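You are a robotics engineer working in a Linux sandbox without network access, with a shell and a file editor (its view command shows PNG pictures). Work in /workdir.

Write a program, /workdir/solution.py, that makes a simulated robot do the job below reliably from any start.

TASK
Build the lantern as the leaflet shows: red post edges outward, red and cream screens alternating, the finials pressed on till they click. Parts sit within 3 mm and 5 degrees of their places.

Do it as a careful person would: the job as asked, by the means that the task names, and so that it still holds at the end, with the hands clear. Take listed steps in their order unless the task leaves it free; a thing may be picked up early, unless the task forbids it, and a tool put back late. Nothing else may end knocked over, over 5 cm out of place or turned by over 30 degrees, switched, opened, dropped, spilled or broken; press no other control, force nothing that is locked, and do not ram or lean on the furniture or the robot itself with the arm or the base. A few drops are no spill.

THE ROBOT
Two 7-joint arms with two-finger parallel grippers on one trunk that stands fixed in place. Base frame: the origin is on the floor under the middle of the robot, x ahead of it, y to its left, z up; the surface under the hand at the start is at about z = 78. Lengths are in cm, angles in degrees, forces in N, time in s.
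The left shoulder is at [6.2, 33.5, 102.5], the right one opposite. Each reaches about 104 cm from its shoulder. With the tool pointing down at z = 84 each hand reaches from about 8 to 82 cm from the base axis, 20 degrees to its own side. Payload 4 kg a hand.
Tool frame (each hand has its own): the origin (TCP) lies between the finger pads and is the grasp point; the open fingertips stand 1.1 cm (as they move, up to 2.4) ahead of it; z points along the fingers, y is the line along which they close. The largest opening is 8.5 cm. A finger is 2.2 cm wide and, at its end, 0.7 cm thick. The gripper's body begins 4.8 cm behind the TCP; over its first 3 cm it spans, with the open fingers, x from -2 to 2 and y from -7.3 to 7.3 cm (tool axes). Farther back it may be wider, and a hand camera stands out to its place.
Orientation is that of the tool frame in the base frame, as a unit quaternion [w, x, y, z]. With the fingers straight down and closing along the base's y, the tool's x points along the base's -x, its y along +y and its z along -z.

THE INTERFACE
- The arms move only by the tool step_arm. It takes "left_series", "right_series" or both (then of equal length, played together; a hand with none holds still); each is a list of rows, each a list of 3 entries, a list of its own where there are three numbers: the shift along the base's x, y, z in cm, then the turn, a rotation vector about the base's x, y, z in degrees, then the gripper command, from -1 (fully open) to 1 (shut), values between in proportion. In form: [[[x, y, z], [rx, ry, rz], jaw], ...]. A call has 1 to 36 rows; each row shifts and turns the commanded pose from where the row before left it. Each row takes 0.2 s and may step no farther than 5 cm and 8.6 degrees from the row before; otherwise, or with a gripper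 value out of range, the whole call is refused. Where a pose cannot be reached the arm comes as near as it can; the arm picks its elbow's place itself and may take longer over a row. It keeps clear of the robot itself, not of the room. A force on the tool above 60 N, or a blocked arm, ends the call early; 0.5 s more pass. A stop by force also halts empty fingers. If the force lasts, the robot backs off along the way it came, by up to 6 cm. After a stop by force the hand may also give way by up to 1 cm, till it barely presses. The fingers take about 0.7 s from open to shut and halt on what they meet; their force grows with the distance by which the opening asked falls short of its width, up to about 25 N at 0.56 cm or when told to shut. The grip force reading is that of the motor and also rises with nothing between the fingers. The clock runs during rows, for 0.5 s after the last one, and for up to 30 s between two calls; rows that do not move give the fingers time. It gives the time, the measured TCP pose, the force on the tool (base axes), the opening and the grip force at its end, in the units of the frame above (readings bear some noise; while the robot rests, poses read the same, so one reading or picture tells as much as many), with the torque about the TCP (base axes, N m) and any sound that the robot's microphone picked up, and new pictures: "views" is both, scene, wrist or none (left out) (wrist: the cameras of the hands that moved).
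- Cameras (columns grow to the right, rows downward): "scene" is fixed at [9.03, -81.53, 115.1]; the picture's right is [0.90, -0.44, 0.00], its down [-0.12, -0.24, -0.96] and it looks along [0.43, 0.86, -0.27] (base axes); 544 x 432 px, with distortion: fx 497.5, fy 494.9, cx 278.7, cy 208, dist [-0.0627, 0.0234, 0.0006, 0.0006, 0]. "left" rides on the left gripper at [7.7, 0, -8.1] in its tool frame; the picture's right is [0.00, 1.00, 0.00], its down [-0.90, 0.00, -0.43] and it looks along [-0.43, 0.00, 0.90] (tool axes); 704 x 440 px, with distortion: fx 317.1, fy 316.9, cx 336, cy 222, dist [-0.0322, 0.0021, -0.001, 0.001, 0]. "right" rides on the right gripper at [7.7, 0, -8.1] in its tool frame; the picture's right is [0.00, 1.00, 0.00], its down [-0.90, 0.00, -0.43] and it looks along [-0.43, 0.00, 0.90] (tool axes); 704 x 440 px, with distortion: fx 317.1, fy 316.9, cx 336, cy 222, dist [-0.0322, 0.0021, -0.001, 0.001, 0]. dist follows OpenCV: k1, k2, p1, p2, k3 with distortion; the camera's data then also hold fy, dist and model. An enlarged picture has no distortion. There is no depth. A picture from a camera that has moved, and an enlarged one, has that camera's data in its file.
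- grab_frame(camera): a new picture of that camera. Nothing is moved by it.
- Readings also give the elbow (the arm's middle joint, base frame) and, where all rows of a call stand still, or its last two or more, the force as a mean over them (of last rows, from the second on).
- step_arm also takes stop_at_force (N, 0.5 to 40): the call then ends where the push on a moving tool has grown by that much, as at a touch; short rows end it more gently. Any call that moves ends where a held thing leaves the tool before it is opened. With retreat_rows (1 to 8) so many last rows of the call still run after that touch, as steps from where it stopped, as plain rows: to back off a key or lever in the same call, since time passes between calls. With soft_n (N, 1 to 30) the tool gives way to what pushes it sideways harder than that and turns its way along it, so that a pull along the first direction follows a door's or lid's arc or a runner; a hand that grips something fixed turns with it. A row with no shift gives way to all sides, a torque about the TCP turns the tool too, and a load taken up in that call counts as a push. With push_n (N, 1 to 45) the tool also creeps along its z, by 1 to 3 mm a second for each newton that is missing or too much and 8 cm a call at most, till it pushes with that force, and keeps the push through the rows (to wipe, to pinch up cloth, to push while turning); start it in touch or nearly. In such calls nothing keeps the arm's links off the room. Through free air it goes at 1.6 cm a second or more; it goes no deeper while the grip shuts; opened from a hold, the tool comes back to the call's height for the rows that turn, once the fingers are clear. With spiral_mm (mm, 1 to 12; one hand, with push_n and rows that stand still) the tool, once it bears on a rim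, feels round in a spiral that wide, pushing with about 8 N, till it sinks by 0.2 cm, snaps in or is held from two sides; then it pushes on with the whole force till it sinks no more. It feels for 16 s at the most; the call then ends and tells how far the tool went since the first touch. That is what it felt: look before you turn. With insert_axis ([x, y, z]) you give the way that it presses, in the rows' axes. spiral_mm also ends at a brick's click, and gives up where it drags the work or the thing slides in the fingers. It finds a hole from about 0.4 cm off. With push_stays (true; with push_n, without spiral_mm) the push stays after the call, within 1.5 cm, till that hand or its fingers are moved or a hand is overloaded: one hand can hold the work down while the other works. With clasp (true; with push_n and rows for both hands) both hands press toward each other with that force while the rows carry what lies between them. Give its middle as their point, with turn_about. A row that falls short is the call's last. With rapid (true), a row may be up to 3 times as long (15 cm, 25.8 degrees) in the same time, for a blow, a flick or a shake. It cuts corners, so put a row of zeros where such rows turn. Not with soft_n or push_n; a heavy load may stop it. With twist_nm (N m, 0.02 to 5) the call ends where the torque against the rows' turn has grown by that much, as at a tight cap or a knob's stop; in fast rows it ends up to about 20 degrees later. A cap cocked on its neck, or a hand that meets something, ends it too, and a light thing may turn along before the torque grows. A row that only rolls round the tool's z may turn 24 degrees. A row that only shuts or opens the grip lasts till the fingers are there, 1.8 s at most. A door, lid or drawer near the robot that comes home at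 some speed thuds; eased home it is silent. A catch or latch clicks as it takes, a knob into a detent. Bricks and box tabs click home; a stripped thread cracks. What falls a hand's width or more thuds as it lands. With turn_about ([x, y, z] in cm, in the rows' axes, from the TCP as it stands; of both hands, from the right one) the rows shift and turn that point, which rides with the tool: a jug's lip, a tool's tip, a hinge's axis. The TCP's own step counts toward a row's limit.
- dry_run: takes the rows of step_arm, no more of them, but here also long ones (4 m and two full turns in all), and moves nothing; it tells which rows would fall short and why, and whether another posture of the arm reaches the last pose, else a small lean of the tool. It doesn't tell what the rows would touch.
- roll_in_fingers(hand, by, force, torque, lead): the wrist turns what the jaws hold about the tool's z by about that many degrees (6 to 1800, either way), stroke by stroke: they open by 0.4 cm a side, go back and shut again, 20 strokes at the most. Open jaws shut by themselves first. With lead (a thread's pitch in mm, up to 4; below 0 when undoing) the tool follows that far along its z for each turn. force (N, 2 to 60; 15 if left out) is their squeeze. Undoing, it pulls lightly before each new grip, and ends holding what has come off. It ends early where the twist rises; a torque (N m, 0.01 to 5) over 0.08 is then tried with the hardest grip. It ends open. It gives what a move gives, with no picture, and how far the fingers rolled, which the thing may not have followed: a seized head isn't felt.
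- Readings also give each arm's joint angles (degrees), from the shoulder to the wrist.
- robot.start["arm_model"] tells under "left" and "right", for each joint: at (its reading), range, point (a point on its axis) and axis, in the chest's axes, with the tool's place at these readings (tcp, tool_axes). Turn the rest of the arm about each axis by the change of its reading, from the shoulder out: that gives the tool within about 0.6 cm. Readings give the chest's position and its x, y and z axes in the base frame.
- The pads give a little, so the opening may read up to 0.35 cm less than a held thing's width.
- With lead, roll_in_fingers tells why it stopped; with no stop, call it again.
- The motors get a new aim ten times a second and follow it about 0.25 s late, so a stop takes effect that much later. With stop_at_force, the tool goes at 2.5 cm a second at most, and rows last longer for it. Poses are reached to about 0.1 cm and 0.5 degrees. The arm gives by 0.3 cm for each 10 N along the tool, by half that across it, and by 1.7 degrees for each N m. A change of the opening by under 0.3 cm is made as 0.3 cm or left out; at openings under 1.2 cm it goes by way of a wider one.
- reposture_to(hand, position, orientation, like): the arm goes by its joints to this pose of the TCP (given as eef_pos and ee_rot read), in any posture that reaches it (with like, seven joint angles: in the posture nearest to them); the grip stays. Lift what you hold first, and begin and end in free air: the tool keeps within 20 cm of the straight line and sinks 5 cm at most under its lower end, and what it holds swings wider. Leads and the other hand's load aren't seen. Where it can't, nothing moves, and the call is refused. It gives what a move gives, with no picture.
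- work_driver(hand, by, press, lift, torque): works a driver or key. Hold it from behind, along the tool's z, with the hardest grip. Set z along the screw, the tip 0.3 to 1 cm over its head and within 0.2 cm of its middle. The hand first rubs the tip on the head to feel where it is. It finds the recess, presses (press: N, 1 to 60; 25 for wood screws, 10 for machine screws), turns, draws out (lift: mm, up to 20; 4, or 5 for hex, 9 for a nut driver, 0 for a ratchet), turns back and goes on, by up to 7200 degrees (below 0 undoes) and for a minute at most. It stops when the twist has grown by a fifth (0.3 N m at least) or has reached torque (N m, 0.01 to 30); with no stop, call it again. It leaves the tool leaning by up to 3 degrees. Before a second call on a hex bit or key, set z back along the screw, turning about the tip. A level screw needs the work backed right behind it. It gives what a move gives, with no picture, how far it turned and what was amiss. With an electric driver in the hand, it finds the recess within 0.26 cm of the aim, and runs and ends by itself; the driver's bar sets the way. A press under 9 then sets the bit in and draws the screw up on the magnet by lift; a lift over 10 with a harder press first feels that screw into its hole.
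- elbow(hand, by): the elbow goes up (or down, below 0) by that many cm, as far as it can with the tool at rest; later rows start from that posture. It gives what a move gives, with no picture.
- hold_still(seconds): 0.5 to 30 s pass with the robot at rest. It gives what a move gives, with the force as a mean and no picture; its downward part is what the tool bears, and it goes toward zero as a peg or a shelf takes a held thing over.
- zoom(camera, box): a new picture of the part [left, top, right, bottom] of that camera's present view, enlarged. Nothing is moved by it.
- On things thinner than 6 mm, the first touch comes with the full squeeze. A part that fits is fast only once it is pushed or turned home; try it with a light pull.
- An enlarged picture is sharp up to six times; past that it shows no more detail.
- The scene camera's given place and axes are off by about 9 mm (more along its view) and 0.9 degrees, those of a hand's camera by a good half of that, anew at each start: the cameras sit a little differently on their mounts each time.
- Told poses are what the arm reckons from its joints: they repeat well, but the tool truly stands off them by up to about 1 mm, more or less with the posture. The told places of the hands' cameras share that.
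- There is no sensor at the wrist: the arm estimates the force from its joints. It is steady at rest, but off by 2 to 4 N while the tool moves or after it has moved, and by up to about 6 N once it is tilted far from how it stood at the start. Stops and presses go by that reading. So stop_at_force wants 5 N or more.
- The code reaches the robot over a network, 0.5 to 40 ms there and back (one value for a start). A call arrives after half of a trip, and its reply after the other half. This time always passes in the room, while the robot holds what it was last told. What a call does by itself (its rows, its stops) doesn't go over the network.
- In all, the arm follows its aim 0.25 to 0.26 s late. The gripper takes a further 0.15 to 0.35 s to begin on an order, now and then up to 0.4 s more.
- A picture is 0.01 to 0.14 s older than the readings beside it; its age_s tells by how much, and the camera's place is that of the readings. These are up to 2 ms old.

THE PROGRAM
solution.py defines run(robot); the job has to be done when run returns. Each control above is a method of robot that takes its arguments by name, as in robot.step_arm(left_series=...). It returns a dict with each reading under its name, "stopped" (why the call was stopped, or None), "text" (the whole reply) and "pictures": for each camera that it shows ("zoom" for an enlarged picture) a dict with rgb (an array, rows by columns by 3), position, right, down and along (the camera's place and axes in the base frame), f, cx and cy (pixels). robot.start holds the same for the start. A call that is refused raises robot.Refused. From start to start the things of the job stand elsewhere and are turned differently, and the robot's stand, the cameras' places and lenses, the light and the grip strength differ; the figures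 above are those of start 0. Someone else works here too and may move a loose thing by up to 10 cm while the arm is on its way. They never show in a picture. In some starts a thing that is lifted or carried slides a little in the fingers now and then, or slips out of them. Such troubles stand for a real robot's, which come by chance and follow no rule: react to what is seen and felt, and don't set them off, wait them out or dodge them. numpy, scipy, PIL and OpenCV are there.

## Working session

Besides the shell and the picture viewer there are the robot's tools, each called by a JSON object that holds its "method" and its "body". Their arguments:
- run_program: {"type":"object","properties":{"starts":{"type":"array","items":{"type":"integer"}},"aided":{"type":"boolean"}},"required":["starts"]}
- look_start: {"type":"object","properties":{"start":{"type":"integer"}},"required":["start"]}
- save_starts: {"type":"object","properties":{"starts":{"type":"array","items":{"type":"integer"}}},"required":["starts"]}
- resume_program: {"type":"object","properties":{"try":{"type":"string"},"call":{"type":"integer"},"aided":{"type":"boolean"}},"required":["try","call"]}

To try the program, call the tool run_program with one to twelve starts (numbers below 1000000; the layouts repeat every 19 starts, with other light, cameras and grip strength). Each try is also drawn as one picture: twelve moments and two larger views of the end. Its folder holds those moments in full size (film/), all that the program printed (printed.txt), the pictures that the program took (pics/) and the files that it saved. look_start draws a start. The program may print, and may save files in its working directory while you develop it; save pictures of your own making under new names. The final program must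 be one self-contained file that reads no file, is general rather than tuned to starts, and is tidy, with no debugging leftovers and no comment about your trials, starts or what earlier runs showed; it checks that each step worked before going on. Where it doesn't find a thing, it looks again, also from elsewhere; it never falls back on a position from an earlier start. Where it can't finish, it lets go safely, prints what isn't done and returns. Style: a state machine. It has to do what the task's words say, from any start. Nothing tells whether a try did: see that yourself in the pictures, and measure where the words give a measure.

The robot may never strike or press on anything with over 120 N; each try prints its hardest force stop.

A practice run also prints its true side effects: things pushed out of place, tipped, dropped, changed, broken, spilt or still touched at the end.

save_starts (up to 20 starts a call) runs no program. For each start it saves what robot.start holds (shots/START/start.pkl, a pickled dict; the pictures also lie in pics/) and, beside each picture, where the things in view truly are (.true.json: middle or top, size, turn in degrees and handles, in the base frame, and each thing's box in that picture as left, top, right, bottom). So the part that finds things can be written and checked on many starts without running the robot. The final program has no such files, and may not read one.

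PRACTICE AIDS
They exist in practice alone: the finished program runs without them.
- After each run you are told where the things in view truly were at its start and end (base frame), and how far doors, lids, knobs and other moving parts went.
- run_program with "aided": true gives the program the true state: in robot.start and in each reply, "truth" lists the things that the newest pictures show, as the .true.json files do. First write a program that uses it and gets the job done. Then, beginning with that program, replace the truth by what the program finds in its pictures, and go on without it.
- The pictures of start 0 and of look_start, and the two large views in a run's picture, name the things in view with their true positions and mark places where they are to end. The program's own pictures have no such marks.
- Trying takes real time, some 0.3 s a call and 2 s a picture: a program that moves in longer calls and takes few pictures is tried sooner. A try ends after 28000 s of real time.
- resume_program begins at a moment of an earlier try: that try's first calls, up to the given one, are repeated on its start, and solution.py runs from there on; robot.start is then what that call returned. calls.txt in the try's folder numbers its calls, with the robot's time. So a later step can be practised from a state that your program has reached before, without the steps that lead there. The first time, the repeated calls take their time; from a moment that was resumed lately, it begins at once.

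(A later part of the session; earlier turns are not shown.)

{"method": "run_program", "body": {"starts": [2,3,5,7,9,12,14,18], "aided": true}}

```text
start 2: the program ran to its end; ended at 623 s after 380 calls; force stops 0; side effects: none; picture: runs/024_start2/film.png
truly, at the start (base frame, cm): lantern base middle [41.6, -2.2, 79.3], turned 87.0 degrees; battery candle middle [42.4, 17.0, 82.8], turned -156.0 degrees; top ring middle [39.3, -26.0, 80.5], turned -91.0 degrees; lantern post middle [48.0, 32.2, 86.7], turned -90.0 degrees; lantern screen middle [51.7, -31.5, 84.7], turned -91.0 degrees; lantern post middle [48.0, 25.2, 86.7], turned -90.0 degrees; lantern screen middle [52.0, -21.1, 84.7], turned -91.0 degrees; lantern post middle [48.0, 18.2, 86.7], turned -90.0 degrees; lantern screen middle [56.5, -21.2, 84.7], turned -91.0 degrees; lantern post middle [55.0, 32.2, 86.7], turned -90.0 degrees; lantern screen middle [56.2, -31.6, 84.7], turned -91.0 degrees; lantern post middle [55.0, 25.2, 86.7], turned -90.0 degrees; lantern screen middle [60.7, -31.7, 84.7], turned -91.0 degrees; lantern post middle [55.0, 18.2, 86.7], turned -90.0 degrees; lantern screen middle [61.0, -21.3, 84.7], turned -91.0 degrees; brass finial middle [34.0, 33.5, 80.0], turned -90.0 degrees
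truly, at the end (base frame, cm): lantern base middle [41.7, -2.2, 79.3], turned 87.0 degrees; battery candle middle [41.6, -2.3, 83.2], turned -158.0 degrees; top ring middle [33.0, -43.3, 78.5], turned -64.0 degrees; lantern post middle [48.7, 1.3, 87.0], turned 27.0 degrees; lantern screen middle [45.5, 3.6, 86.6], turned -33.0 degrees; lantern post middle [41.2, -10.1, 87.0], turned -93.0 degrees; lantern screen middle [51.2, -42.3, 78.2], turned -125.0 degrees; lantern post middle [48.2, -6.5, 87.0], turned -33.0 degrees; lantern screen middle [44.7, -8.5, 86.6], turned 27.0 degrees; lantern post middle [35.1, 2.1, 87.0], turned 147.0 degrees; lantern screen middle [53.1, -30.8, 78.2], turned -143.0 degrees; lantern post middle [42.1, 5.6, 87.0], turned 87.0 degrees; lantern screen middle [58.5, -22.8, 78.2], turned -144.0 degrees; lantern post middle [34.7, -5.8, 87.0], turned -153.0 degrees; lantern screen middle [64.7, 18.6, 78.2], turned 1.0 degrees; brass finial middle [34.0, 33.5, 80.0], turned -90.0 degrees
carry: the part slipped out of the fingers
carry: the part slipped out of the fingers
take: the screen is not where it was
choose: no red screen is to be seen
choose: no red screen is to be seen
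choose: no red screen is to be seen
choose: no red screen is to be seen
choose: no red screen is to be seen
choose: no red screen is to be seen
not done: red screen not in place, cream screen not in place, cream screen not in place, cream screen not in place, ring not in place, finial not in place, finial not in place, finial not in place, finial not in place, finial not in place, finial not in place

start 3: the program ran to its end; ended at 946 s after 512 calls; force stops 0; side effects: none; picture: runs/024_start3/film.png
truly, at the start (base frame, cm): lantern base middle [51.7, -0.9, 79.3], turned -95.0 degrees; battery candle middle [41.9, 21.9, 82.8], turned 146.0 degrees; top ring middle [40.1, -29.2, 80.5], turned -88.0 degrees; lantern post middle [48.0, 32.1, 86.7], turned -90.0 degrees; lantern screen middle [52.8, -33.9, 84.7], turned -88.0 degrees; lantern post middle [48.0, 25.1, 86.7], turned -90.0 degrees; lantern screen middle [52.4, -23.5, 84.7], turned -88.0 degrees; lantern post middle [48.0, 18.1, 86.7], turned -90.0 degrees; lantern screen middle [56.9, -23.3, 84.7], turned -88.0 degrees; lantern post middle [55.0, 32.1, 86.7], turned -90.0 degrees; lantern screen middle [57.3, -33.7, 84.7], turned -88.0 degrees; lantern post middle [55.0, 25.1, 86.7], turned -90.0 degrees; lantern screen middle [61.8, -33.6, 84.7], turned -88.0 degrees; lantern post middle [55.0, 18.1, 86.7], turned -90.0 degrees; lantern screen middle [61.4, -23.2, 84.7], turned -88.0 degrees; brass finial middle [33.8, 31.6, 79.7], turned -128.0 degrees
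truly, at the end (base frame, cm): lantern base middle [50.5, -1.5, 79.3], turned -95.0 degrees; battery candle middle [50.6, -1.6, 83.2], turned -129.0 degrees; top ring middle [40.1, -29.2, 80.5], turned -88.0 degrees; lantern post middle [57.6, 1.8, 87.0], turned 25.0 degrees; lantern screen middle [54.4, 4.2, 86.6], turned -34.0 degrees; lantern post middle [49.8, -9.4, 87.0], turned -95.0 degrees; lantern screen middle [52.4, -23.5, 84.7], turned -88.0 degrees; lantern post middle [57.0, -6.0, 87.0], turned -35.0 degrees; lantern screen middle [56.6, -28.5, 86.0], turned -82.0 degrees; lantern post middle [44.0, 3.0, 87.0], turned 145.0 degrees; lantern screen middle [57.5, -33.7, 84.7], turned -88.0 degrees; lantern post middle [51.1, 6.3, 87.0], turned 86.0 degrees; lantern screen middle [53.4, -7.8, 86.6], turned -155.0 degrees; lantern post middle [43.4, -4.9, 87.0], turned -155.0 degrees; lantern screen middle [61.4, -23.2, 84.7], turned -88.0 degrees; brass finial middle [33.8, 31.6, 79.7], turned -128.0 degrees
carry: the part slipped out of the fingers
carry: the part slipped out of the fingers
choose: no red screen can be taken
choose: no red screen is to be seen
choose: no red screen is to be seen
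choose: no red screen is to be seen
choose: no red screen is to be seen
choose: no red screen is to be seen
choose: no red screen is to be seen
not done: red screen not in place, cream screen not in place, cream screen not in place, cream screen not in place, ring not in place, finial not in place, finial not in place, finial not in place, finial not in place, finial not in place, finial not in place

start 5: the program ran to its end; ended at 2262 s after 1356 calls; force stops 0; side effects: none; picture: runs/024_start5/film.png
truly, at the start (base frame, cm): lantern base middle [44.8, -2.2, 79.3], turned -83.0 degrees; battery candle middle [35.7, 17.4, 82.8], turned 38.0 degrees; top ring middle [39.7, -28.1, 80.5], turned -85.0 degrees; lantern post middle [48.0, 32.1, 86.7], turned -90.0 degrees; lantern screen middle [52.6, -32.2, 84.7], turned -85.0 degrees; lantern post middle [48.0, 25.1, 86.7], turned -90.0 degrees; lantern screen middle [51.7, -21.8, 84.7], turned -85.0 degrees; lantern post middle [48.0, 18.1, 86.7], turned -90.0 degrees; lantern screen middle [56.2, -21.4, 84.7], turned -85.0 degrees; lantern post middle [55.0, 32.1, 86.7], turned -90.0 degrees; lantern screen middle [57.1, -31.8, 84.7], turned -85.0 degrees; lantern post middle [55.0, 25.1, 86.7], turned -90.0 degrees; lantern screen middle [61.6, -31.4, 84.7], turned -85.0 degrees; lantern post middle [55.0, 18.1, 86.7], turned -90.0 degrees; lantern screen middle [60.6, -21.0, 84.7], turned -85.0 degrees; brass finial middle [43.3, 35.4, 79.7], turned -49.0 degrees
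truly, at the end (base frame, cm): lantern base middle [44.8, -2.2, 79.3], turned -83.0 degrees; battery candle middle [44.7, -2.2, 83.2], turned 45.0 degrees; top ring middle [39.7, -28.1, 80.5], turned -85.0 degrees; lantern post middle [51.2, 2.5, 87.0], turned 37.0 degrees; lantern screen middle [51.7, -1.3, 86.6], turned -84.0 degrees; lantern post middle [45.7, -10.0, 87.0], turned -83.0 degrees; lantern screen middle [51.7, -21.8, 84.7], turned -85.0 degrees; lantern post middle [52.0, -5.3, 87.0], turned -23.0 degrees; lantern screen middle [60.0, -20.7, 84.7], turned -85.0 degrees; lantern post middle [37.7, 1.0, 87.0], turned 156.0 degrees; lantern screen middle [57.1, -31.8, 84.7], turned -85.0 degrees; lantern post middle [44.0, 5.6, 87.0], turned 97.0 degrees; lantern screen middle [40.8, 3.4, 86.6], turned -144.0 degrees; lantern post middle [38.5, -6.8, 87.0], turned -143.0 degrees; lantern screen middle [60.8, -21.0, 84.7], turned -85.0 degrees; brass finial middle [43.3, 35.4, 79.7], turned -49.0 degrees
carry: the part slipped out of the fingers
carry: the part slipped out of the fingers
choose: no red screen can be taken
choose: no red screen is to be seen
choose: no red screen is to be seen
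choose: no red screen is to be seen
choose: no red screen is to be seen
choose: no red screen is to be seen
choose: no red screen is to be seen
not done: red screen not in place, cream screen not in place, cream screen not in place, cream screen not in place, ring not in place, finial not in place, finial not in place, finial not in place, finial not in place, finial not in place, finial not in place

start 7: the program ran to its end; ended at 572 s after 330 calls; force stops 0; side effects: none; picture: runs/024_start7/film.png
truly, at the start (base frame, cm): lantern base middle [50.8, -0.3, 79.3], turned 13.0 degrees; battery candle middle [34.6, 10.4, 82.0], turned 37.0 degrees; top ring middle [39.6, -28.1, 80.5], turned -95.0 degrees; lantern post middle [50.6, 33.3, 86.7], turned -92.0 degrees; lantern screen middle [51.7, -34.2, 84.7], turned -95.0 degrees; lantern post middle [50.3, 26.3, 86.7], turned -92.0 degrees; lantern screen middle [52.5, -23.9, 84.7], turned -95.0 degrees; lantern post middle [50.0, 19.3, 86.7], turned -92.0 degrees; lantern screen middle [57.0, -24.2, 84.7], turned -95.0 degrees; lantern post middle [57.6, 33.0, 86.7], turned -92.0 degrees; lantern screen middle [56.2, -34.6, 84.7], turned -95.0 degrees; lantern post middle [57.3, 26.0, 86.7], turned -92.0 degrees; lantern screen middle [60.6, -34.9, 84.7], turned -95.0 degrees; lantern post middle [57.0, 19.0, 86.7], turned -92.0 degrees; lantern screen middle [61.5, -24.6, 84.7], turned -95.0 degrees; brass finial middle [46.1, 31.9, 79.7], turned 11.0 degrees
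truly, at the end (base frame, cm): lantern base middle [50.0, -0.7, 79.3], turned 13.0 degrees; battery candle middle [50.1, -0.6, 83.2], turned -54.0 degrees; top ring middle [39.6, -28.1, 80.5], turned -94.0 degrees; lantern post middle [57.7, 1.0, 87.0], turned 14.0 degrees; lantern screen middle [55.0, 4.0, 86.6], turned -47.0 degrees; lantern post middle [47.7, -8.2, 87.0], turned -107.0 degrees; lantern screen middle [52.3, -23.8, 84.7], turned -94.0 degrees; lantern post middle [55.4, -6.4, 87.0], turned -47.0 degrees; lantern screen middle [53.4, -23.8, 84.6], turned -95.0 degrees; lantern post middle [44.7, 5.1, 87.0], turned 132.0 degrees; lantern screen middle [56.2, -34.6, 84.7], turned -94.0 degrees; lantern post middle [42.4, -2.4, 87.0], turned -167.0 degrees; lantern screen middle [51.7, -7.4, 86.6], turned -167.0 degrees; lantern post middle [52.3, 6.8, 87.0], turned 73.0 degrees; lantern screen middle [61.5, -24.6, 84.7], turned -94.0 degrees; brass finial middle [46.1, 31.9, 79.7], turned 11.0 degrees
carry: the part slipped out of the fingers
carry: the part slipped out of the fingers
choose: no red screen is to be seen
choose: no red screen is to be seen
choose: no red screen is to be seen
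choose: no red screen is to be seen
choose: no red screen is to be seen
choose: no red screen is to be seen
choose: no red screen is to be seen
not done: red screen not in place, cream screen not in place, cream screen not in place, cream screen not in place, ring not in place, finial not in place, finial not in place, finial not in place, finial not in place, finial not in place, finial not in place

start 9: the program ran to its end; ended at 714 s after 418 calls; force stops 0; side effects: none; picture: runs/024_start9/film.png
truly, at the start (base frame, cm): lantern base middle [51.1, -2.1, 79.3], turned 14.0 degrees; battery candle middle [41.5, 15.2, 82.8], turned -173.0 degrees; top ring middle [39.3, -26.4, 80.5], turned -92.0 degrees; lantern post middle [48.0, 32.1, 86.7], turned -90.0 degrees; lantern screen middle [51.6, -32.0, 84.7], turned -92.0 degrees; lantern post middle [48.0, 25.1, 86.7], turned -90.0 degrees; lantern screen middle [51.9, -21.6, 84.7], turned -92.0 degrees; lantern post middle [48.0, 18.1, 86.7], turned -90.0 degrees; lantern screen middle [56.4, -21.7, 84.7], turned -92.0 degrees; lantern post middle [55.0, 32.1, 86.7], turned -90.0 degrees; lantern screen middle [56.1, -32.1, 84.7], turned -92.0 degrees; lantern post middle [55.0, 25.1, 86.7], turned -90.0 degrees; lantern screen middle [60.6, -32.3, 84.7], turned -92.0 degrees; lantern post middle [55.0, 18.1, 86.7], turned -90.0 degrees; lantern screen middle [60.9, -21.9, 84.7], turned -92.0 degrees; brass finial middle [31.7, 18.1, 79.7], turned -179.0 degrees
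truly, at the end (base frame, cm): lantern base middle [51.1, -2.1, 79.3], turned 14.0 degrees; battery candle middle [51.0, -2.2, 83.2], turned -175.0 degrees; top ring middle [39.2, -26.4, 80.5], turned -92.0 degrees; lantern post middle [48.9, -9.6, 87.0], turned -109.0 degrees; lantern screen middle [56.0, 2.7, 86.6], turned -46.0 degrees; lantern post middle [58.7, -0.2, 87.0], turned 14.0 degrees; lantern screen middle [51.6, -21.6, 84.7], turned -92.0 degrees; lantern post middle [56.5, -7.8, 87.0], turned -47.0 degrees; lantern screen middle [52.8, -8.8, 86.6], turned -166.0 degrees; lantern post middle [45.7, 3.7, 87.0], turned 134.0 degrees; lantern screen middle [56.1, -32.1, 84.7], turned -92.0 degrees; lantern post middle [43.5, -3.9, 87.0], turned -166.0 degrees; lantern screen middle [44.5, -0.1, 86.6], turned -107.0 degrees; lantern post middle [53.3, 5.4, 87.0], turned 74.0 degrees; lantern screen middle [60.9, -21.9, 84.7], turned -92.0 degrees; brass finial middle [31.7, 18.3, 79.7], turned 91.0 degrees
carry: the part slipped out of the fingers
handover: the post lies otherwise than it seemed
take: the post lies otherwise than it seemed
carry: the part slipped out of the fingers
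not done: cream screen not in place, cream screen not in place, cream screen not in place, ring not in place, finial not in place, finial not in place, finial not in place, finial not in place, finial not in place, finial not in place

start 12: the program ran to its end; ended at 778 s after 454 calls; force stops 0; side effects: none; picture: runs/024_start12/film.png
truly, at the start (base frame, cm): lantern base middle [43.0, -1.4, 79.3], turned -91.0 degrees; battery candle middle [32.0, 22.4, 82.8], turned -45.0 degrees; top ring middle [39.4, -25.2, 80.5], turned -90.0 degrees; lantern post middle [48.0, 32.1, 86.7], turned -90.0 degrees; lantern screen middle [51.9, -30.4, 84.7], turned -90.0 degrees; lantern post middle [48.0, 25.1, 86.7], turned -90.0 degrees; lantern screen middle [51.8, -20.0, 84.7], turned -90.0 degrees; lantern post middle [48.0, 18.1, 86.7], turned -90.0 degrees; lantern screen middle [56.3, -19.9, 84.7], turned -90.0 degrees; lantern post middle [55.0, 32.1, 86.7], turned -90.0 degrees; lantern screen middle [56.4, -30.3, 84.7], turned -90.0 degrees; lantern post middle [55.0, 25.1, 86.7], turned -90.0 degrees; lantern screen middle [60.9, -30.3, 84.7], turned -90.0 degrees; lantern post middle [55.0, 18.1, 86.7], turned -90.0 degrees; lantern screen middle [60.8, -19.9, 84.7], turned -90.0 degrees; brass finial middle [34.5, 32.3, 79.7], turned 169.0 degrees
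truly, at the end (base frame, cm): lantern base middle [43.0, -1.4, 79.3], turned -91.0 degrees; battery candle middle [42.9, -1.4, 83.2], turned -31.0 degrees; top ring middle [39.4, -25.2, 80.5], turned -90.0 degrees; lantern post middle [42.9, -9.2, 87.0], turned -90.0 degrees; lantern screen middle [46.6, 4.6, 86.6], turned -31.0 degrees; lantern post middle [49.9, 2.5, 87.0], turned 29.0 degrees; lantern screen middle [51.6, -20.0, 84.7], turned -90.0 degrees; lantern post middle [49.8, -5.4, 87.0], turned -31.0 degrees; lantern screen middle [52.5, -20.1, 84.7], turned -90.0 degrees; lantern post middle [36.3, 2.7, 87.0], turned 150.0 degrees; lantern screen middle [56.4, -30.3, 84.7], turned -90.0 degrees; lantern post middle [43.1, 6.5, 87.0], turned 89.0 degrees; lantern screen middle [46.4, -7.4, 86.6], turned -151.0 degrees; lantern post middle [36.2, -5.2, 87.0], turned -151.0 degrees; lantern screen middle [60.9, -19.9, 84.7], turned -90.0 degrees; brass finial middle [34.5, 32.3, 79.7], turned 169.0 degrees
carry: the part slipped out of the fingers
carry: the part slipped out of the fingers
choose: no red screen is to be seen
choose: no red screen is to be seen
choose: no red screen is to be seen
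choose: no red screen is to be seen
choose: no red screen is to be seen
choose: no red screen is to be seen
choose: no red screen is to be seen
not done: red screen not in place, cream screen not in place, cream screen not in place, cream screen not in place, ring not in place, finial not in place, finial not in place, finial not in place, finial not in place, finial not in place, finial not in place

start 14: the program ran to its end; ended at 659 s after 364 calls; force stops 0; side effects: none; picture: runs/024_start14/film.png
truly, at the start (base frame, cm): lantern base middle [48.5, -2.0, 79.3], turned -82.0 degrees; battery candle middle [34.1, 14.8, 82.8], turned -128.0 degrees; top ring middle [39.4, -27.0, 80.5], turned -91.0 degrees; lantern post middle [48.0, 32.1, 86.7], turned -90.0 degrees; lantern screen middle [51.8, -32.4, 84.7], turned -91.0 degrees; lantern post middle [48.0, 25.1, 86.7], turned -90.0 degrees; lantern screen middle [52.0, -22.0, 84.7], turned -91.0 degrees; lantern post middle [48.0, 18.1, 86.7], turned -90.0 degrees; lantern screen middle [56.5, -22.1, 84.7], turned -91.0 degrees; lantern post middle [55.0, 32.1, 86.7], turned -90.0 degrees; lantern screen middle [56.3, -32.5, 84.7], turned -91.0 degrees; lantern post middle [55.0, 25.1, 86.7], turned -90.0 degrees; lantern screen middle [60.8, -32.6, 84.7], turned -91.0 degrees; lantern post middle [55.0, 18.1, 86.7], turned -90.0 degrees; lantern screen middle [61.0, -22.2, 84.7], turned -91.0 degrees; brass finial middle [34.0, 33.5, 80.0], turned -90.0 degrees
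truly, at the end (base frame, cm): lantern base middle [48.5, -2.0, 79.3], turned -82.0 degrees; battery candle middle [48.5, -2.1, 83.2], turned -119.0 degrees; top ring middle [39.3, -27.0, 80.5], turned -91.0 degrees; lantern post middle [54.7, 2.9, 87.0], turned 38.0 degrees; lantern screen middle [55.3, -0.9, 86.6], turned -82.0 degrees; lantern post middle [49.6, -9.8, 87.0], turned -82.0 degrees; lantern screen middle [51.9, -22.0, 84.7], turned -91.0 degrees; lantern post middle [55.8, -4.9, 87.0], turned -22.0 degrees; lantern screen middle [60.3, -22.7, 84.7], turned -91.0 degrees; lantern post middle [41.2, 1.0, 87.0], turned 157.0 degrees; lantern screen middle [56.2, -32.5, 84.7], turned -91.0 degrees; lantern post middle [47.4, 5.8, 87.0], turned 98.0 degrees; lantern screen middle [44.3, 3.5, 86.6], turned -143.0 degrees; lantern post middle [42.3, -6.8, 87.0], turned -142.0 degrees; lantern screen middle [61.1, -22.2, 84.7], turned -91.0 degrees; brass finial middle [34.0, 33.5, 80.0], turned -90.0 degrees
carry: the part slipped out of the fingers
take: the post lies otherwise than it seemed
take: the post lies otherwise than it seemed
carry: the part slipped out of the fingers
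choose: no red screen is to be seen
choose: no red screen is to be seen
choose: no red screen is to be seen
choose: no red screen is to be seen
choose: no red screen is to be seen
choose: no red screen is to be seen
choose: no red screen is to be seen
not done: red screen not in place, cream screen not in place, cream screen not in place, cream screen not in place, ring not in place, finial not in place, finial not in place, finial not in place, finial not in place, finial not in place, finial not in place

start 18: the program ran to its end; ended at 621 s after 350 calls; force stops 0; side effects: none; picture: runs/024_start18/film.png
truly, at the start (base frame, cm): lantern base middle [39.5, -1.2, 79.3], turned 108.0 degrees; battery candle middle [38.0, 18.1, 82.8], turned -79.0 degrees; top ring middle [38.9, -28.1, 80.5], turned -87.0 degrees; lantern post middle [48.1, 31.6, 86.7], turned -89.0 degrees; lantern screen middle [51.6, -32.7, 84.7], turned -87.0 degrees; lantern post middle [48.2, 24.6, 86.7], turned -89.0 degrees; lantern screen middle [51.1, -22.3, 84.7], turned -87.0 degrees; lantern post middle [48.3, 17.6, 86.7], turned -89.0 degrees; lantern screen middle [55.6, -22.1, 84.7], turned -87.0 degrees; lantern post middle [55.1, 31.7, 86.7], turned -89.0 degrees; lantern screen middle [56.1, -32.5, 84.7], turned -87.0 degrees; lantern post middle [55.2, 24.7, 86.7], turned -89.0 degrees; lantern screen middle [60.6, -32.2, 84.7], turned -87.0 degrees; lantern post middle [55.3, 17.7, 86.7], turned -89.0 degrees; lantern screen middle [60.1, -21.8, 84.7], turned -87.0 degrees; brass finial middle [32.5, 27.4, 79.7], turned -44.0 degrees
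truly, at the end (base frame, cm): lantern base middle [39.5, -1.2, 79.3], turned 108.0 degrees; battery candle middle [39.4, -1.2, 83.2], turned -76.0 degrees; top ring middle [38.9, -28.1, 80.5], turned -87.0 degrees; lantern post middle [34.3, -7.0, 87.0], turned -132.0 degrees; lantern screen middle [46.2, 1.0, 86.6], turned -72.0 degrees; lantern post middle [47.2, -2.8, 87.0], turned -12.0 degrees; lantern screen middle [51.1, -22.3, 84.7], turned -87.0 degrees; lantern post middle [41.9, -8.7, 87.0], turned -72.0 degrees; lantern screen middle [52.1, 5.3, 78.2], turned 29.0 degrees; lantern post middle [37.1, 6.3, 87.0], turned 108.0 degrees; lantern screen middle [56.1, -32.5, 84.7], turned -87.0 degrees; lantern post middle [31.9, 0.5, 87.0], turned 168.0 degrees; lantern screen middle [34.5, 3.5, 86.6], turned -132.0 degrees; lantern post middle [44.8, 4.6, 87.0], turned 48.0 degrees; lantern screen middle [60.1, -21.8, 84.7], turned -87.0 degrees; brass finial middle [32.7, 27.5, 79.7], turned 46.0 degrees
carry: the part slipped out of the fingers
carry: the part slipped out of the fingers
choose: no red screen is to be seen
choose: no red screen is to be seen
choose: no red screen is to be seen
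choose: no red screen is to be seen
choose: no red screen is to be seen
choose: no red screen is to be seen
choose: no red screen is to be seen
not done: red screen not in place, cream screen not in place, cream screen not in place, cream screen not in place, ring not in place, finial not in place, finial not in place, finial not in place, finial not in place, finial not in place, finial not in place
```

```bash
cd /workdir; for s in 2 3 5 7 9 12 14 18; do echo "--- $s"; grep -E "INJECT|SETBACK|== HANDOVER|== RELAY" runs/024_start$s/log.txt | cut -c1-110 | uniq | head -9; done; n=$(grep -n "INJECT drop" runs/024_start2/log.txt | tail -1 | cut -d: -f1); sed -n "$((n-10)),$((n+48))p" runs/024_start2/log.txt | cut -c1-230
```

```text
--- 2
     INJECT drop at row 11
!! SETBACK the part slipped out of the fingers
== HANDOVER #136 t251 real416 post@-120 
     INJECT drop at row 7
!! SETBACK the part slipped out of the fingers
!! SETBACK the screen is not where it was
!! SETBACK no red screen is to be seen
--- 3
     INJECT drop at row 10
!! SETBACK the part slipped out of the fingers
== HANDOVER #202 t420 real643 post@-120 
     INJECT drop at row 5
!! SETBACK the part slipped out of the fingers
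!! SETBACK no red screen can be taken
!! SETBACK no red screen is to be seen
--- 5
     INJECT drop at row 6
!! SETBACK the part slipped out of the fingers
== HANDOVER #124 t222 real360 post@-60 
     INJECT drop at row 4
!! SETBACK the part slipped out of the fingers
!! SETBACK no red screen can be taken
!! SETBACK no red screen is to be seen
--- 7
     INJECT drop at row 4
!! SETBACK the part slipped out of the fingers
== HANDOVER #160 t294 real459 post@-120 
     INJECT drop at row 6
!! SETBACK the part slipped out of the fingers
!! SETBACK no red screen is to be seen
--- 9
     INJECT drop at row 5
!! SETBACK the part slipped out of the fingers
== HANDOVER #135 t242 real389 post@0 
!! SETBACK the post lies otherwise than it seemed
== HANDOVER #144 t255 real413 post@0 
== RELAY #144 t255 real413 post@0 
!! SETBACK the post lies otherwise than it seemed
== HANDOVER #165 t299 real465 post@0 
     INJECT drop at row 10
--- 12
     INJECT drop at row 5
!! SETBACK the part slipped out of the fingers
     INJECT drop at row 6
!! SETBACK the part slipped out of the fingers
!! SETBACK no red screen is to be seen
--- 14
     INJECT drop at row 10
!! SETBACK the part slipped out of the fingers
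!! SETBACK the post lies otherwise than it seemed
== HANDOVER #172 t352 real548 post@-60 
     INJECT drop at row 4
!! SETBACK the part slipped out of the fingers
!! SETBACK no red screen is to be seen
--- 18
     INJECT drop at row 12
!! SETBACK the part slipped out of the fingers
== HANDOVER #161 t315 real504 post@0 
     INJECT drop at row 6
!! SETBACK the part slipped out of the fingers
!! SETBACK no red screen is to be seen
== TAKE #289 t480 real742 red screen@-90 SCREEN [ 56.32 -21.15  78.82] az-1 ln0.4 ERR[-0.13  0.04  0.02] tyaw-91.0 ttilt0 tool [ 56.39 -21.16  88.02] fingers [-0.01  0.   -1.  ] cost 0.0 direct True
  #291 t484 step r 17  [56.44, -21.15, 95.05] F [1.0, -1.5, -0.2] o 1.68 
  #292 grab_frame
  #293 zoom
      fit_loose [] 0.81 SCREEN [ 56.48 -21.3   78.82] az-1 ln0.7 ERR[-0.1  -0.11  0.02] tyaw-91.0 ttilt0
      confirm [] SCREEN [ 56.48 -21.3   78.82] az-1 ln0.7 ERR[-0.1  -0.11  0.02] tyaw-91.0 ttilt0 moved [ 0.16 -0.15  0.  ]
  #294 t486 step r 4  [56.27, -21.29, 93.76] F [0.2, 0.1, 0.7] o 1.68 
  #295 t490 step r 10 {'stop_at_force': 8.0} [56.38, -21.34, 88.02] F [1.1, -0.7, 1.2] o 1.68 
  #296 t491 step r 1  [56.34, -21.34, 88.03] F [0.6, 0.5, 0.2] o 0.4 
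  #297 t493 step r 6 {'stop_at_force': 25} [56.39, -21.31, 91.12] F [-0.3, -0.2, -2.1] o 0.4 
     INJECT drop at row 7
== CARRY #297 t493 real757 red screen@-90 
  #299 t498 step r 22  [43.81, -9.0, 109.43] F [0.4, -0.4, -0.5] o 0.0 ['heard: thud']
!! SETBACK the part slipped out of the fingers
== RECOVER #299 t498 real763 red screen@-90 
== NEXT #299 t498 real763 red screen@-90 
== CHOOSE #299 t498 real763 red screen@-90 
  #301 t500 step r 7  [58.81, -20.33, 104.52] F [-0.8, 0.6, -0.1] o 0.0 
  #302 grab_frame
      spot_tray [0.99] (np.True_, 'SCREEN_TRAY [ 38.41 -26.05  78.  ] az-1 ln0.0 ')
      fit_racked [] 0.24 SCREEN [ 50.8  -31.44  78.8 ] az-1 ln0.0 ERR[-5.4   0.16 -0.  ] tyaw-91.0 ttilt0
      fit_racked [] 0.69 SCREEN [ 55.64 -20.98  79.17] az-1 ln4.3 ERR[-0.32  0.05  0.35] tyaw-91.0 ttilt0
      spot_racked [] [('cream', -1), ('cream', -1), ('red', -1), ('cream', -1), ('red', -1)]
      spot_fallen [] [('red', 'SCREEN [ 55.64 -20.98  79.17] az-1 ln4.3 ERR[-0.32  0.05  0.35] tyaw-91.0 ttilt0')]
== TAKE #302 t500 real769 red screen@-90 SCREEN [ 55.64 -20.98  79.17] az-1 ln4.3 ERR[-0.32  0.05  0.35] tyaw-91.0 ttilt0 tool [ 56.32 -21.08  88.35] fingers [-0.07  0.01 -1.  ] cost 0.0 direct True
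  #304 t506 step r 17  [56.79, -21.11, 95.34] F [-0.1, 0.2, 0.5] o 1.68 
  #305 grab_frame
  #306 zoom
      fit_loose [] 0.80 SCREEN [ 55.7  -21.13  78.96] az-1 ln3.6 ERR[-0.34  0.02  0.15] tyaw-91.0 ttilt0
      confirm [] SCREEN [ 55.7  -21.13  78.96] az-1 ln3.6 ERR[-0.34  0.02  0.15] tyaw-91.0 ttilt0 moved [ 0.05 -0.15 -0.21]
  #307 t507 step r 4  [56.62, -21.05, 93.82] F [-1.4, -0.8, -0.6] o 1.68 
  #308 t510 step r 10 {'stop_at_force': 8.0} [56.27, -21.02, 88.1] F [-0.2, -0.9, 1.0] o 1.68 
  #309 t512 step r 1  [56.36, -21.01, 88.11] F [1.3, 0.4, 0.2] o 0.4 
  #310 t514 step r 6 {'stop_at_force': 25} [56.38, -20.99, 91.12] F [0.0, -0.2, -6.0] o 0.4 
== CARRY #310 t514 real783 red screen@-90 
  #312 t520 step r 29  [43.78, -9.07, 109.39] F [0.6, -0.8, 0.3] o 0.4 ['heard: thud, thud, thud, thud']
== ALIGN #312 t520 real795 red screen@-90 
  #313 grab_frame
  #314 zoom
  #315 zoom
      see_load [0.85] ('SCREEN [ 43.84  -9.04 100.22] az117 ln0.3 ERR[ 0.01 -0.04  0.12] tyaw27.0 ttilt1', 'fall 0.00', 'slid', array([ 0.02, -0.02, -0.03]), array([0.03, 0.  , 0.1 ]))
      refit_base [0.54, 0.54] (True, 'BASE [41.54 -2.31 80.7 ] az27 ln0.0 ERR[-0.16 -0.11  0.05] tyaw87.0 ttilt0')
     TRUE SLIDE 0.00
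== INSERT #315 t520 real801 red screen@-90 
  #316 t523 step r 2  [44.64, -8.49, 109.32] F [-0.7, -0.6, -0.4] o 0.4 
  #317 t526 step r 9 {'stop_at_force': 8.0} [44.62, -8.57, 104.85] F [-0.5, -1.1, 4.5] o 0.4 
      lower [] h 14.98 foot [-0.07 -0.08]
  #318 t530 step r 25 {'stop_at_force': 6.0} [44.64, -8.49, 103.04] F [0.6, -1.1, 0.2] o 0.4 ["stopped in row 15 (right hand): the force on the tool changed by as much as was asked; the commanded pose now lies on the row's line, a
      lower [] h 13.16 foot [-0.01  0.01]
  #319 t532 step r 5 {'stop_at_force': 30} [44.66, -8.57, 105.94] F [-0.8, -1.3, -1.4] o 0.4 
      withdraw [] MISS 1 sunk 0.00 falls {np.float64(1.16): 0.1, np.float64(-0.84): np.float64(0.08)}
== CARRY #319 t532 real827 red screen@-90 
  #321 t534 step r 9  [43.57, -9.05, 109.39] F [0.5, -0.2, -0.3] o 0.4 
== ALIGN #321 t534 real831 red screen@-90 
  #322 grab_frame
  #323 zoom
  #324 zoom
      see_load [0.83] ('SCREEN [ 43.58  -9.05 101.05] az117 ln0.1 ERR[-0.03 -0.04  0.95] tyaw27.0 ttilt1', 'fall -0.84', 'slid', array([-0.01, -0.01, -0.87]), array([ 0.03,  0.  , -0.07]))
      refit_base [0.63] (True, 'BASE [41.52 -2.28 80.7 ] az27 ln0.0 ERR[-0.18 -0.08  0.05] tyaw87.0 ttilt0')
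```

View /workdir/runs/024_start2/film.png

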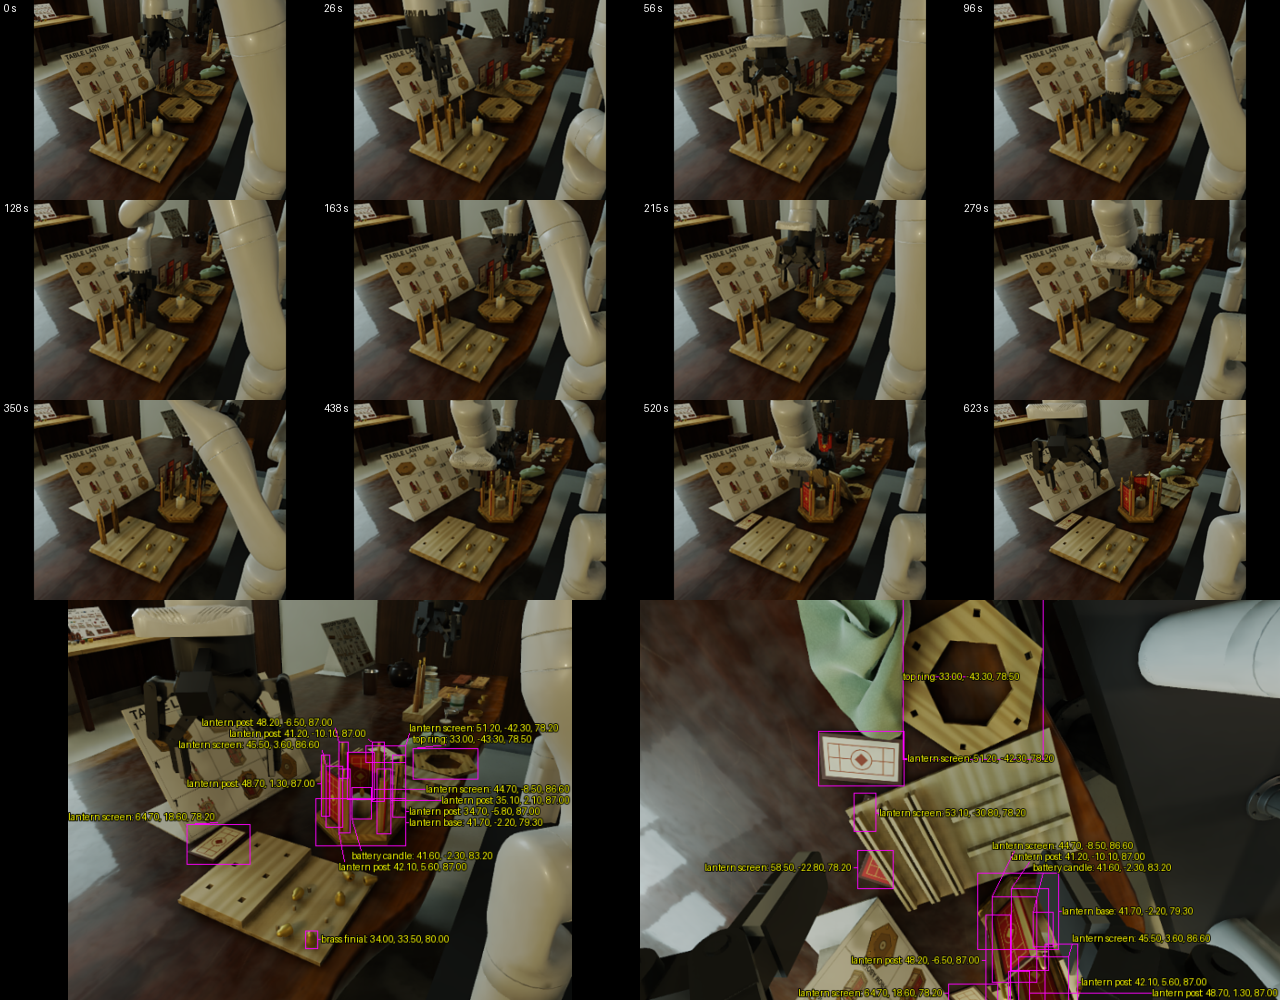

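```bash
cd /workdir; for s in 18 3; do n=$(grep -n "INJECT drop" runs/024_start$s/log.txt | tail -1 | cut -d: -f1); sed -n "$((n+2)),$((n+75))p" runs/024_start$s/log.txt | grep -vE "step|spot_tray|spot_racked|RECOVER|NEXT" | cut -c1-170 | head -42; echo; done; cat /tmp/v14.py
```

```text
!! SETBACK the part slipped out of the fingers
== CHOOSE #312 t552 real844 red screen@150 
  #315 grab_frame
      fit_racked [] 0.00 SCREEN [ 50.71 -32.89  78.8 ] az3 ln0.0 ERR[-5.39 -0.39  0.  ] tyaw-87.0 ttilt0
      fit_racked [] 0.98 SCREEN [ 55.01 -21.26  77.89] az3 ln10.0 ERR[-4.07  0.58 -1.  ] tyaw-87.0 ttilt0
      spot_fallen [] []
  #319 grab_frame
  #322 grab_frame
  #325 grab_frame
      fit_racked [] 0.37 SCREEN [ 50.84 -32.75  78.8 ] az3 ln2.8 ERR[-4.97 -0.23 -0.01] tyaw-87.0 ttilt0
      fit_racked [] 0.67 SCREEN [ 55.3  -26.77  78.38] az3 ln2.8 ERR[-1.08  5.67 -0.43] tyaw-87.0 ttilt0
      spot_fallen [] []
== TAKE #325 t570 real872 red screen@150 SCREEN [ 60.66 -32.24  78.84] az4 ln0.1 ERR[ 0.05 -0.03  0.04] tyaw-87.0 ttilt0 tool [ 60.65 -32.23  88.05] fingers [ 0. -0. -1.]
  #328 grab_frame
  #329 zoom
      fit_loose [] 0.83 SCREEN [ 60.62 -32.42  78.84] az3 ln0.1 ERR[ 0.01 -0.22  0.04] tyaw-87.0 ttilt0
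      confirm [] SCREEN [ 60.62 -32.42  78.84] az3 ln0.1 ERR[ 0.01 -0.22  0.04] tyaw-87.0 ttilt0 moved [-0.03 -0.19  0.  ]
== CARRY #333 t589 real891 red screen@150 
== ALIGN #335 t594 real898 red screen@150 
  #336 grab_frame
  #337 zoom
  #338 zoom
      see_load [0.84] ('SCREEN [ 33.64   2.4  100.25] az-42 ln0.3 ERR[-0.06 -0.13  0.05] tyaw-132.0 ttilt0', 'fall 0.00', 'slid', array([ 0.  , -0.01, -0.03]), array([ 0.
      refit_base [0.72] (True, 'BASE [39.62 -1.25 80.7 ] az-12 ln0.0 ERR[ 0.12 -0.05  0.05] tyaw108.0 ttilt0')
     TRUE SLIDE 0.00
== INSERT #338 t594 real902 red screen@150 
      lower [] h 14.78 foot [-0.02  0.03]
      lower [] h 11.14 foot [-0.03  0.03]
      lower [] h 0.04 foot [-0.   -0.03]
  #343 grab_frame
      refit_base [0.58, 0.58] (True, 'BASE [39.57 -1.29 80.7 ] az-12 ln0.0 ERR[ 0.07 -0.09  0.05] tyaw108.0 ttilt0')
== CHECK #345 t614 real938 red screen@150 
  #346 grab_frame
      is_seated [0.73] ('red screen', np.True_)
== CHOOSE #346 t614 real939 red screen@-90 
!! SETBACK no red screen is to be seen
== CHOOSE #346 t614 real939 red screen@-90 
!! SETBACK no red screen is to be seen
== CHOOSE #346 t614 real939 red screen@-90 
!! SETBACK no red screen is to be seen
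== CHOOSE #346 t614 real939 red screen@-90 
!! SETBACK no red screen is to be seen

!! SETBACK the part slipped out of the fingers
== CHOOSE #355 t658 real975 red screen@-90 
  #358 grab_frame
      fit_racked [] 0.68 SCREEN [ 51.91 -31.31  78.47] az3 ln20.3 ERR[-2.64 -2.77 -2.  ] tyaw-82.0 ttilt49
      fit_racked [] 0.94 SCREEN [ 56.23 -22.92  78.11] az3 ln13.3 ERR[-3.81  0.39 -0.85] tyaw-88.0 ttilt0
      spot_fallen [] []
  #362 grab_frame
  #365 grab_frame
  #368 grab_frame
      fit_racked [] 0.66 SCREEN [ 52.74 -33.28  78.31] az3 ln1.6 ERR[-4.6   0.45 -0.5 ] tyaw-88.0 ttilt3
      fit_racked [] 0.38 SCREEN [ 56.02 -23.39  78.8 ] az2 ln0.7 ERR[3.69 0.11 0.  ] tyaw-88.0 ttilt0
      fit_loose [] 0.82 SCREEN [ 61.33 -23.12  79.05] az-178 ln0.3 ERR[-0.04  0.08  0.25] tyaw-88.0 ttilt0
      fit_loose [] 0.93 SCREEN [41.68  0.64 79.9 ] az178 ln1.0 ERR[-12.81  -3.52  -0.8 ] tyaw-34.0 ttilt0
      fit_loose [] 0.00 SCREEN [ 39.15 -70.85  77.34] az-158 ln28.3 ERR[-17.36 -34.53  -2.16] tyaw-88.0 ttilt3
      fit_loose [] 0.46 SCREEN [41.15 11.9  81.08] az-53 ln47.4 ERR[-10.62   4.24  -1.53] tyaw-34.0 ttilt0
      fit_loose [] 0.69 SCREEN [ 51.9  -23.62  79.18] az-180 ln2.5 ERR[-0.26 -0.06  0.37] tyaw-88.0 ttilt0
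      spot_fallen [] []
  #371 grab_frame
      fit_racked [] 0.29 SCREEN [ 46.99 -34.    78.8 ] az3 ln2.0 ERR[-10.72  -0.31  -0.01] tyaw-88.0 ttilt3
      fit_racked [] 0.15 SCREEN [ 46.61 -23.67  78.8 ] az3 ln0.1 ERR[-5.78 -0.17  0.  ] tyaw-88.0 ttilt0
      fit_racked [] 0.41 SCREEN [ 51.61 -33.87  78.8 ] az2 ln1.5 ERR[-5.74 -0.16  0.  ] tyaw-88.0 ttilt3
      fit_racked [] 0.18 SCREEN [ 55.55 -23.01  78.8 ] az3 ln0.5 ERR[ 3.1   0.49 -0.  ] tyaw-88.0 ttilt0
      spot_fallen [] []
  #375 grab_frame
  #378 grab_frame
  #381 grab_frame
      fit_racked [] 0.40 SCREEN [ 52.84 -34.26  78.79] az2 ln1.5 ERR[-4.81 -0.57 -0.01] tyaw-88.0 ttilt3
      fit_racked [] 0.70 SCREEN [ 57.45 -27.04  77.33] az2 ln8.8 ERR[-0.05  1.55 -2.84] tyaw-82.0 ttilt49
      spot_fallen [] [('red', 'SCREEN [ 57.45 -27.04  77.33] az2 ln8.8 ERR[-0.05  1.55 -2.84] tyaw-82.0 ttilt49')]
== TAKE #381 t698 real1027 red screen@-90 SCREEN [ 61.81 -33.45  78.84] az3 ln0.1 ERR[0.03 0.05 0.04] tyaw-88.0 ttilt0 tool [ 61.84 -33.45  88.04] fingers [-0. -0. -1.] c
  #384 grab_frame
  #385 zoom
      fit_loose [] 0.90 SCREEN [ 61.84 -33.64  78.84] az3 ln0.1 ERR[ 0.03 -0.14  0.04] tyaw-88.0 ttilt0
      confirm [] SCREEN [ 61.84 -33.64  78.84] az3 ln0.1 ERR[ 0.03 -0.14  0.04] tyaw-88.0 ttilt0 moved [ 0.03 -0.19  0.  ]
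== CARRY #389 t714 real1040 red screen@-90 
== ALIGN #391 t719 real1046 red screen@-90 
  #392 grab_frame
  #393 zoom
  #394 zoom
      see_load [0.83] ('SCREEN [ 52.61  -8.18 100.22] az-64 ln0.0 ERR[0.11 0.12 0.42] tyaw-155.0 ttilt0', 'fall 0.00', 'slid', array([ 0.23,  0.01, -0.01]), array([ 0.12,
      refit_base [0.75] (True, 'BASE [50.45 -1.47 80.7 ] az25 ln0.0 ERR[-0.05  0.03  0.05] tyaw-95.0 ttilt0')
     TRUE SLIDE 0.00

import sys; B=sys.argv[1:]; sys.argv=['x']
exec(open('/workdir/dev/replay.py').read())
d=B[0]; ims=[];labels=[]; start,calls,states=rec(d)
for n in eval(B[1]):
    if calls[n][0] not in('zoom','grab_frame'): print(n,calls[n][0]); continue
    p=list(calls[n][2]['pictures'].values())[0]; im=cv2.imdecode(np.frombuffer(p['rgb'],'uint8'),1); ims.append((255*(im/255)**.75).astype('uint8')); labels.append('#%d'%n)
sheet(ims,int(B[2]) if len(B)>2 else 3,labels=labels)
```

```bash
cd /workdir; for s in 9 14; do n=$(grep -n "INJECT drop" runs/024_start$s/log.txt | head -1 | cut -d: -f1); sed -n "$((n+2)),$((n+150))p" runs/024_start$s/log.txt | grep -E "== (TAKE|HAND|RELAY)|SETBACK|confirm|fit_loose|spot_fallen|stopped|heard|see_load" | cut -c1-220 | head -24; echo; done
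```

```text
  #101 t157 step l 29  [58.74, -0.28, 97.18] F [-0.3, -0.8, -0.2] o 0.0 ['heard: thud']
!! SETBACK the part slipped out of the fingers
      spot_fallen [] []
      fit_loose [] 0.68 POST [45.57 27.72 78.82] az-90 ln89.9 ERR[ 8.62 -1.73 -0.81] tyaw-126.0 ttilt90
      fit_loose [] 0.36 POST [44.77  3.83 77.45] az46 ln30.0 ERR[ -8.93 -11.54  -3.78] tyaw-90.0 ttilt0
      fit_loose [] 0.37 POST [57.8   5.14 87.24] az-80 ln144.5 ERR[ 2.05  9.35 -4.82] tyaw-47.0 ttilt0
      fit_loose [] 0.38 POST [44.11 17.14 77.95] az-124 ln24.9 ERR[ 6.8  -3.39  3.98] tyaw-126.0 ttilt90
      spot_fallen [] []
      spot_fallen [] []
      fit_loose [] 0.52 POST [44.81 27.79 79.37] az-91 ln95.7 ERR[ 7.84 -1.63 -0.74] tyaw-126.0 ttilt90
      fit_loose [] 0.81 POST [41.78 19.42 79.49] az144 ln89.5 ERR[-0.01 -0.02  0.06] tyaw-126.0 ttilt90
      fit_loose [] 0.50 POST [45.55 21.92 78.97] az91 ln84.1 ERR[-2.66 -3.97 -7.03] tyaw-90.0 ttilt0
      fit_loose [] 0.30 POST [28.26 28.63 77.65] az86 ln89.9 ERR[-8.12 11.66 -1.81] tyaw-126.0 ttilt90
      spot_fallen [] [(None, 'POST [41.78 19.42 79.49] az144 ln89.5 ERR[-0.01 -0.02  0.06] tyaw-126.0 ttilt90')]
== TAKE #127 t204 real355 post@0 POST [41.78 19.42 79.49] az144 ln89.5 ERR[-0.01 -0.02  0.06] tyaw-126.0 ttilt90 tool [39.89 20.81 81.94] fingers [-0.28  0.21 -0.94] cost 1.0 direct False
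      fit_loose [] 0.86 POST [41.84 19.42 79.6 ] az144 ln90.0 ERR[ 0.03 -0.04  0.11] tyaw-126.0 ttilt90
      confirm [] POST [41.84 19.42 79.6 ] az144 ln90.0 ERR[ 0.03 -0.04  0.11] tyaw-126.0 ttilt90 moved [0.05 0.   0.11]
== HANDOVER #135 t242 real389 post@0 
      fit_loose [] 0.57 POST [ 36.09 -23.07 102.16] az90 ln129.7 ERR[ 0.01  0.41 -0.44] tyaw-47.0 ttilt50
!! SETBACK the post lies otherwise than it seemed
== HANDOVER #144 t255 real413 post@0 
== RELAY #144 t255 real413 post@0 
== TAKE #153 t276 real437 post@0 POST [32.1 26.5 79.4] az-36 ln89.7 ERR[ 0.38 -0.45 -0.06] tyaw-126.0 ttilt90 tool [36.48 23.31 81.8 ] fingers [-0.27  0.2  -0.94] cost 1.7 direct False
      fit_loose [] 0.82 POST [41.67 19.54 79.51] az143 ln90.5 ERR[-0.09  0.04 -0.03] tyaw-126.0 ttilt90

  #104 t184 step l 22  [49.48, -9.82, 97.18] F [-1.4, 0.7, -1.4] o 0.0 ['heard: thud']
!! SETBACK the part slipped out of the fingers
      spot_fallen [] []
      fit_loose [] 0.61 POST [45.62 26.48 79.36] az-89 ln88.2 ERR[-9.39  2.13 -7.22] tyaw-90.0 ttilt0
      fit_loose [] 0.53 POST [57.53  7.83 83.53] az-103 ln108.1 ERR[ 1.28  2.03 -0.15] tyaw153.0 ttilt90
      spot_fallen [] []
      spot_fallen [] []
      fit_loose [] 0.71 POST [55.61 -3.12 79.72] az99 ln57.4 ERR[-0.12  2.11  1.37] tyaw153.0 ttilt90
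      fit_loose [] 0.45 POST [45.44 16.57 79.53] az90 ln90.5 ERR[-2.68 -9.28 -7.16] tyaw-90.0 ttilt0
      fit_loose [] 0.44 POST [45.73 14.08 79.13] az92 ln86.9 ERR[-9.44  2.21 -7.1 ] tyaw-90.0 ttilt0
      fit_loose [] 0.48 POST [57.44  3.08 79.74] az-83 ln40.8 ERR[-1.15  5.15  2.72] tyaw153.0 ttilt90
      spot_fallen [] []
      spot_fallen [] []
      fit_loose [] 0.58 POST [57.22  8.07 84.54] az-102 ln114.1 ERR[1.16 2.48 0.24] tyaw153.0 ttilt90
      fit_loose [] 0.69 POST [45.61 25.99 79.48] az-90 ln90.1 ERR[-9.48  1.64 -7.29] tyaw-90.0 ttilt0
      fit_loose [] 0.48 POST [56.25 10.4  87.45] az-93 ln122.5 ERR[1.06 5.15 2.35] tyaw153.0 ttilt90
      fit_loose [] 0.28 POST [47.4   4.9  77.09] az83 ln31.8 ERR[-5.59  7.37  0.77] tyaw153.0 ttilt90
      spot_fallen [] []
      spot_fallen [] []
      fit_loose [] 0.66 POST [57.65  5.76 81.79] az-117 ln88.7 ERR[-0.11  0.15  0.17] tyaw153.0 ttilt90
      fit_loose [] 0.54 POST [58.13  6.89 82.08] az-117 ln90.1 ERR[0.42 1.25 0.31] tyaw153.0 ttilt90
      fit_loose [] 0.43 POST [51.46  4.45 89.08] az-16 ln150.4 ERR[-0.67  3.6   1.89] tyaw153.0 ttilt90
      fit_loose [] 0.46 POST [ 38.78 -21.27  89.87] az-102 ln136.2 ERR[-17.82 -20.66  -1.61] tyaw-22.0 ttilt0
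      spot_fallen [] [(None, 'POST [57.65  5.76 81.79] az-117 ln88.7 ERR[-0.11  0.15  0.17] tyaw153.0 ttilt90')]
```

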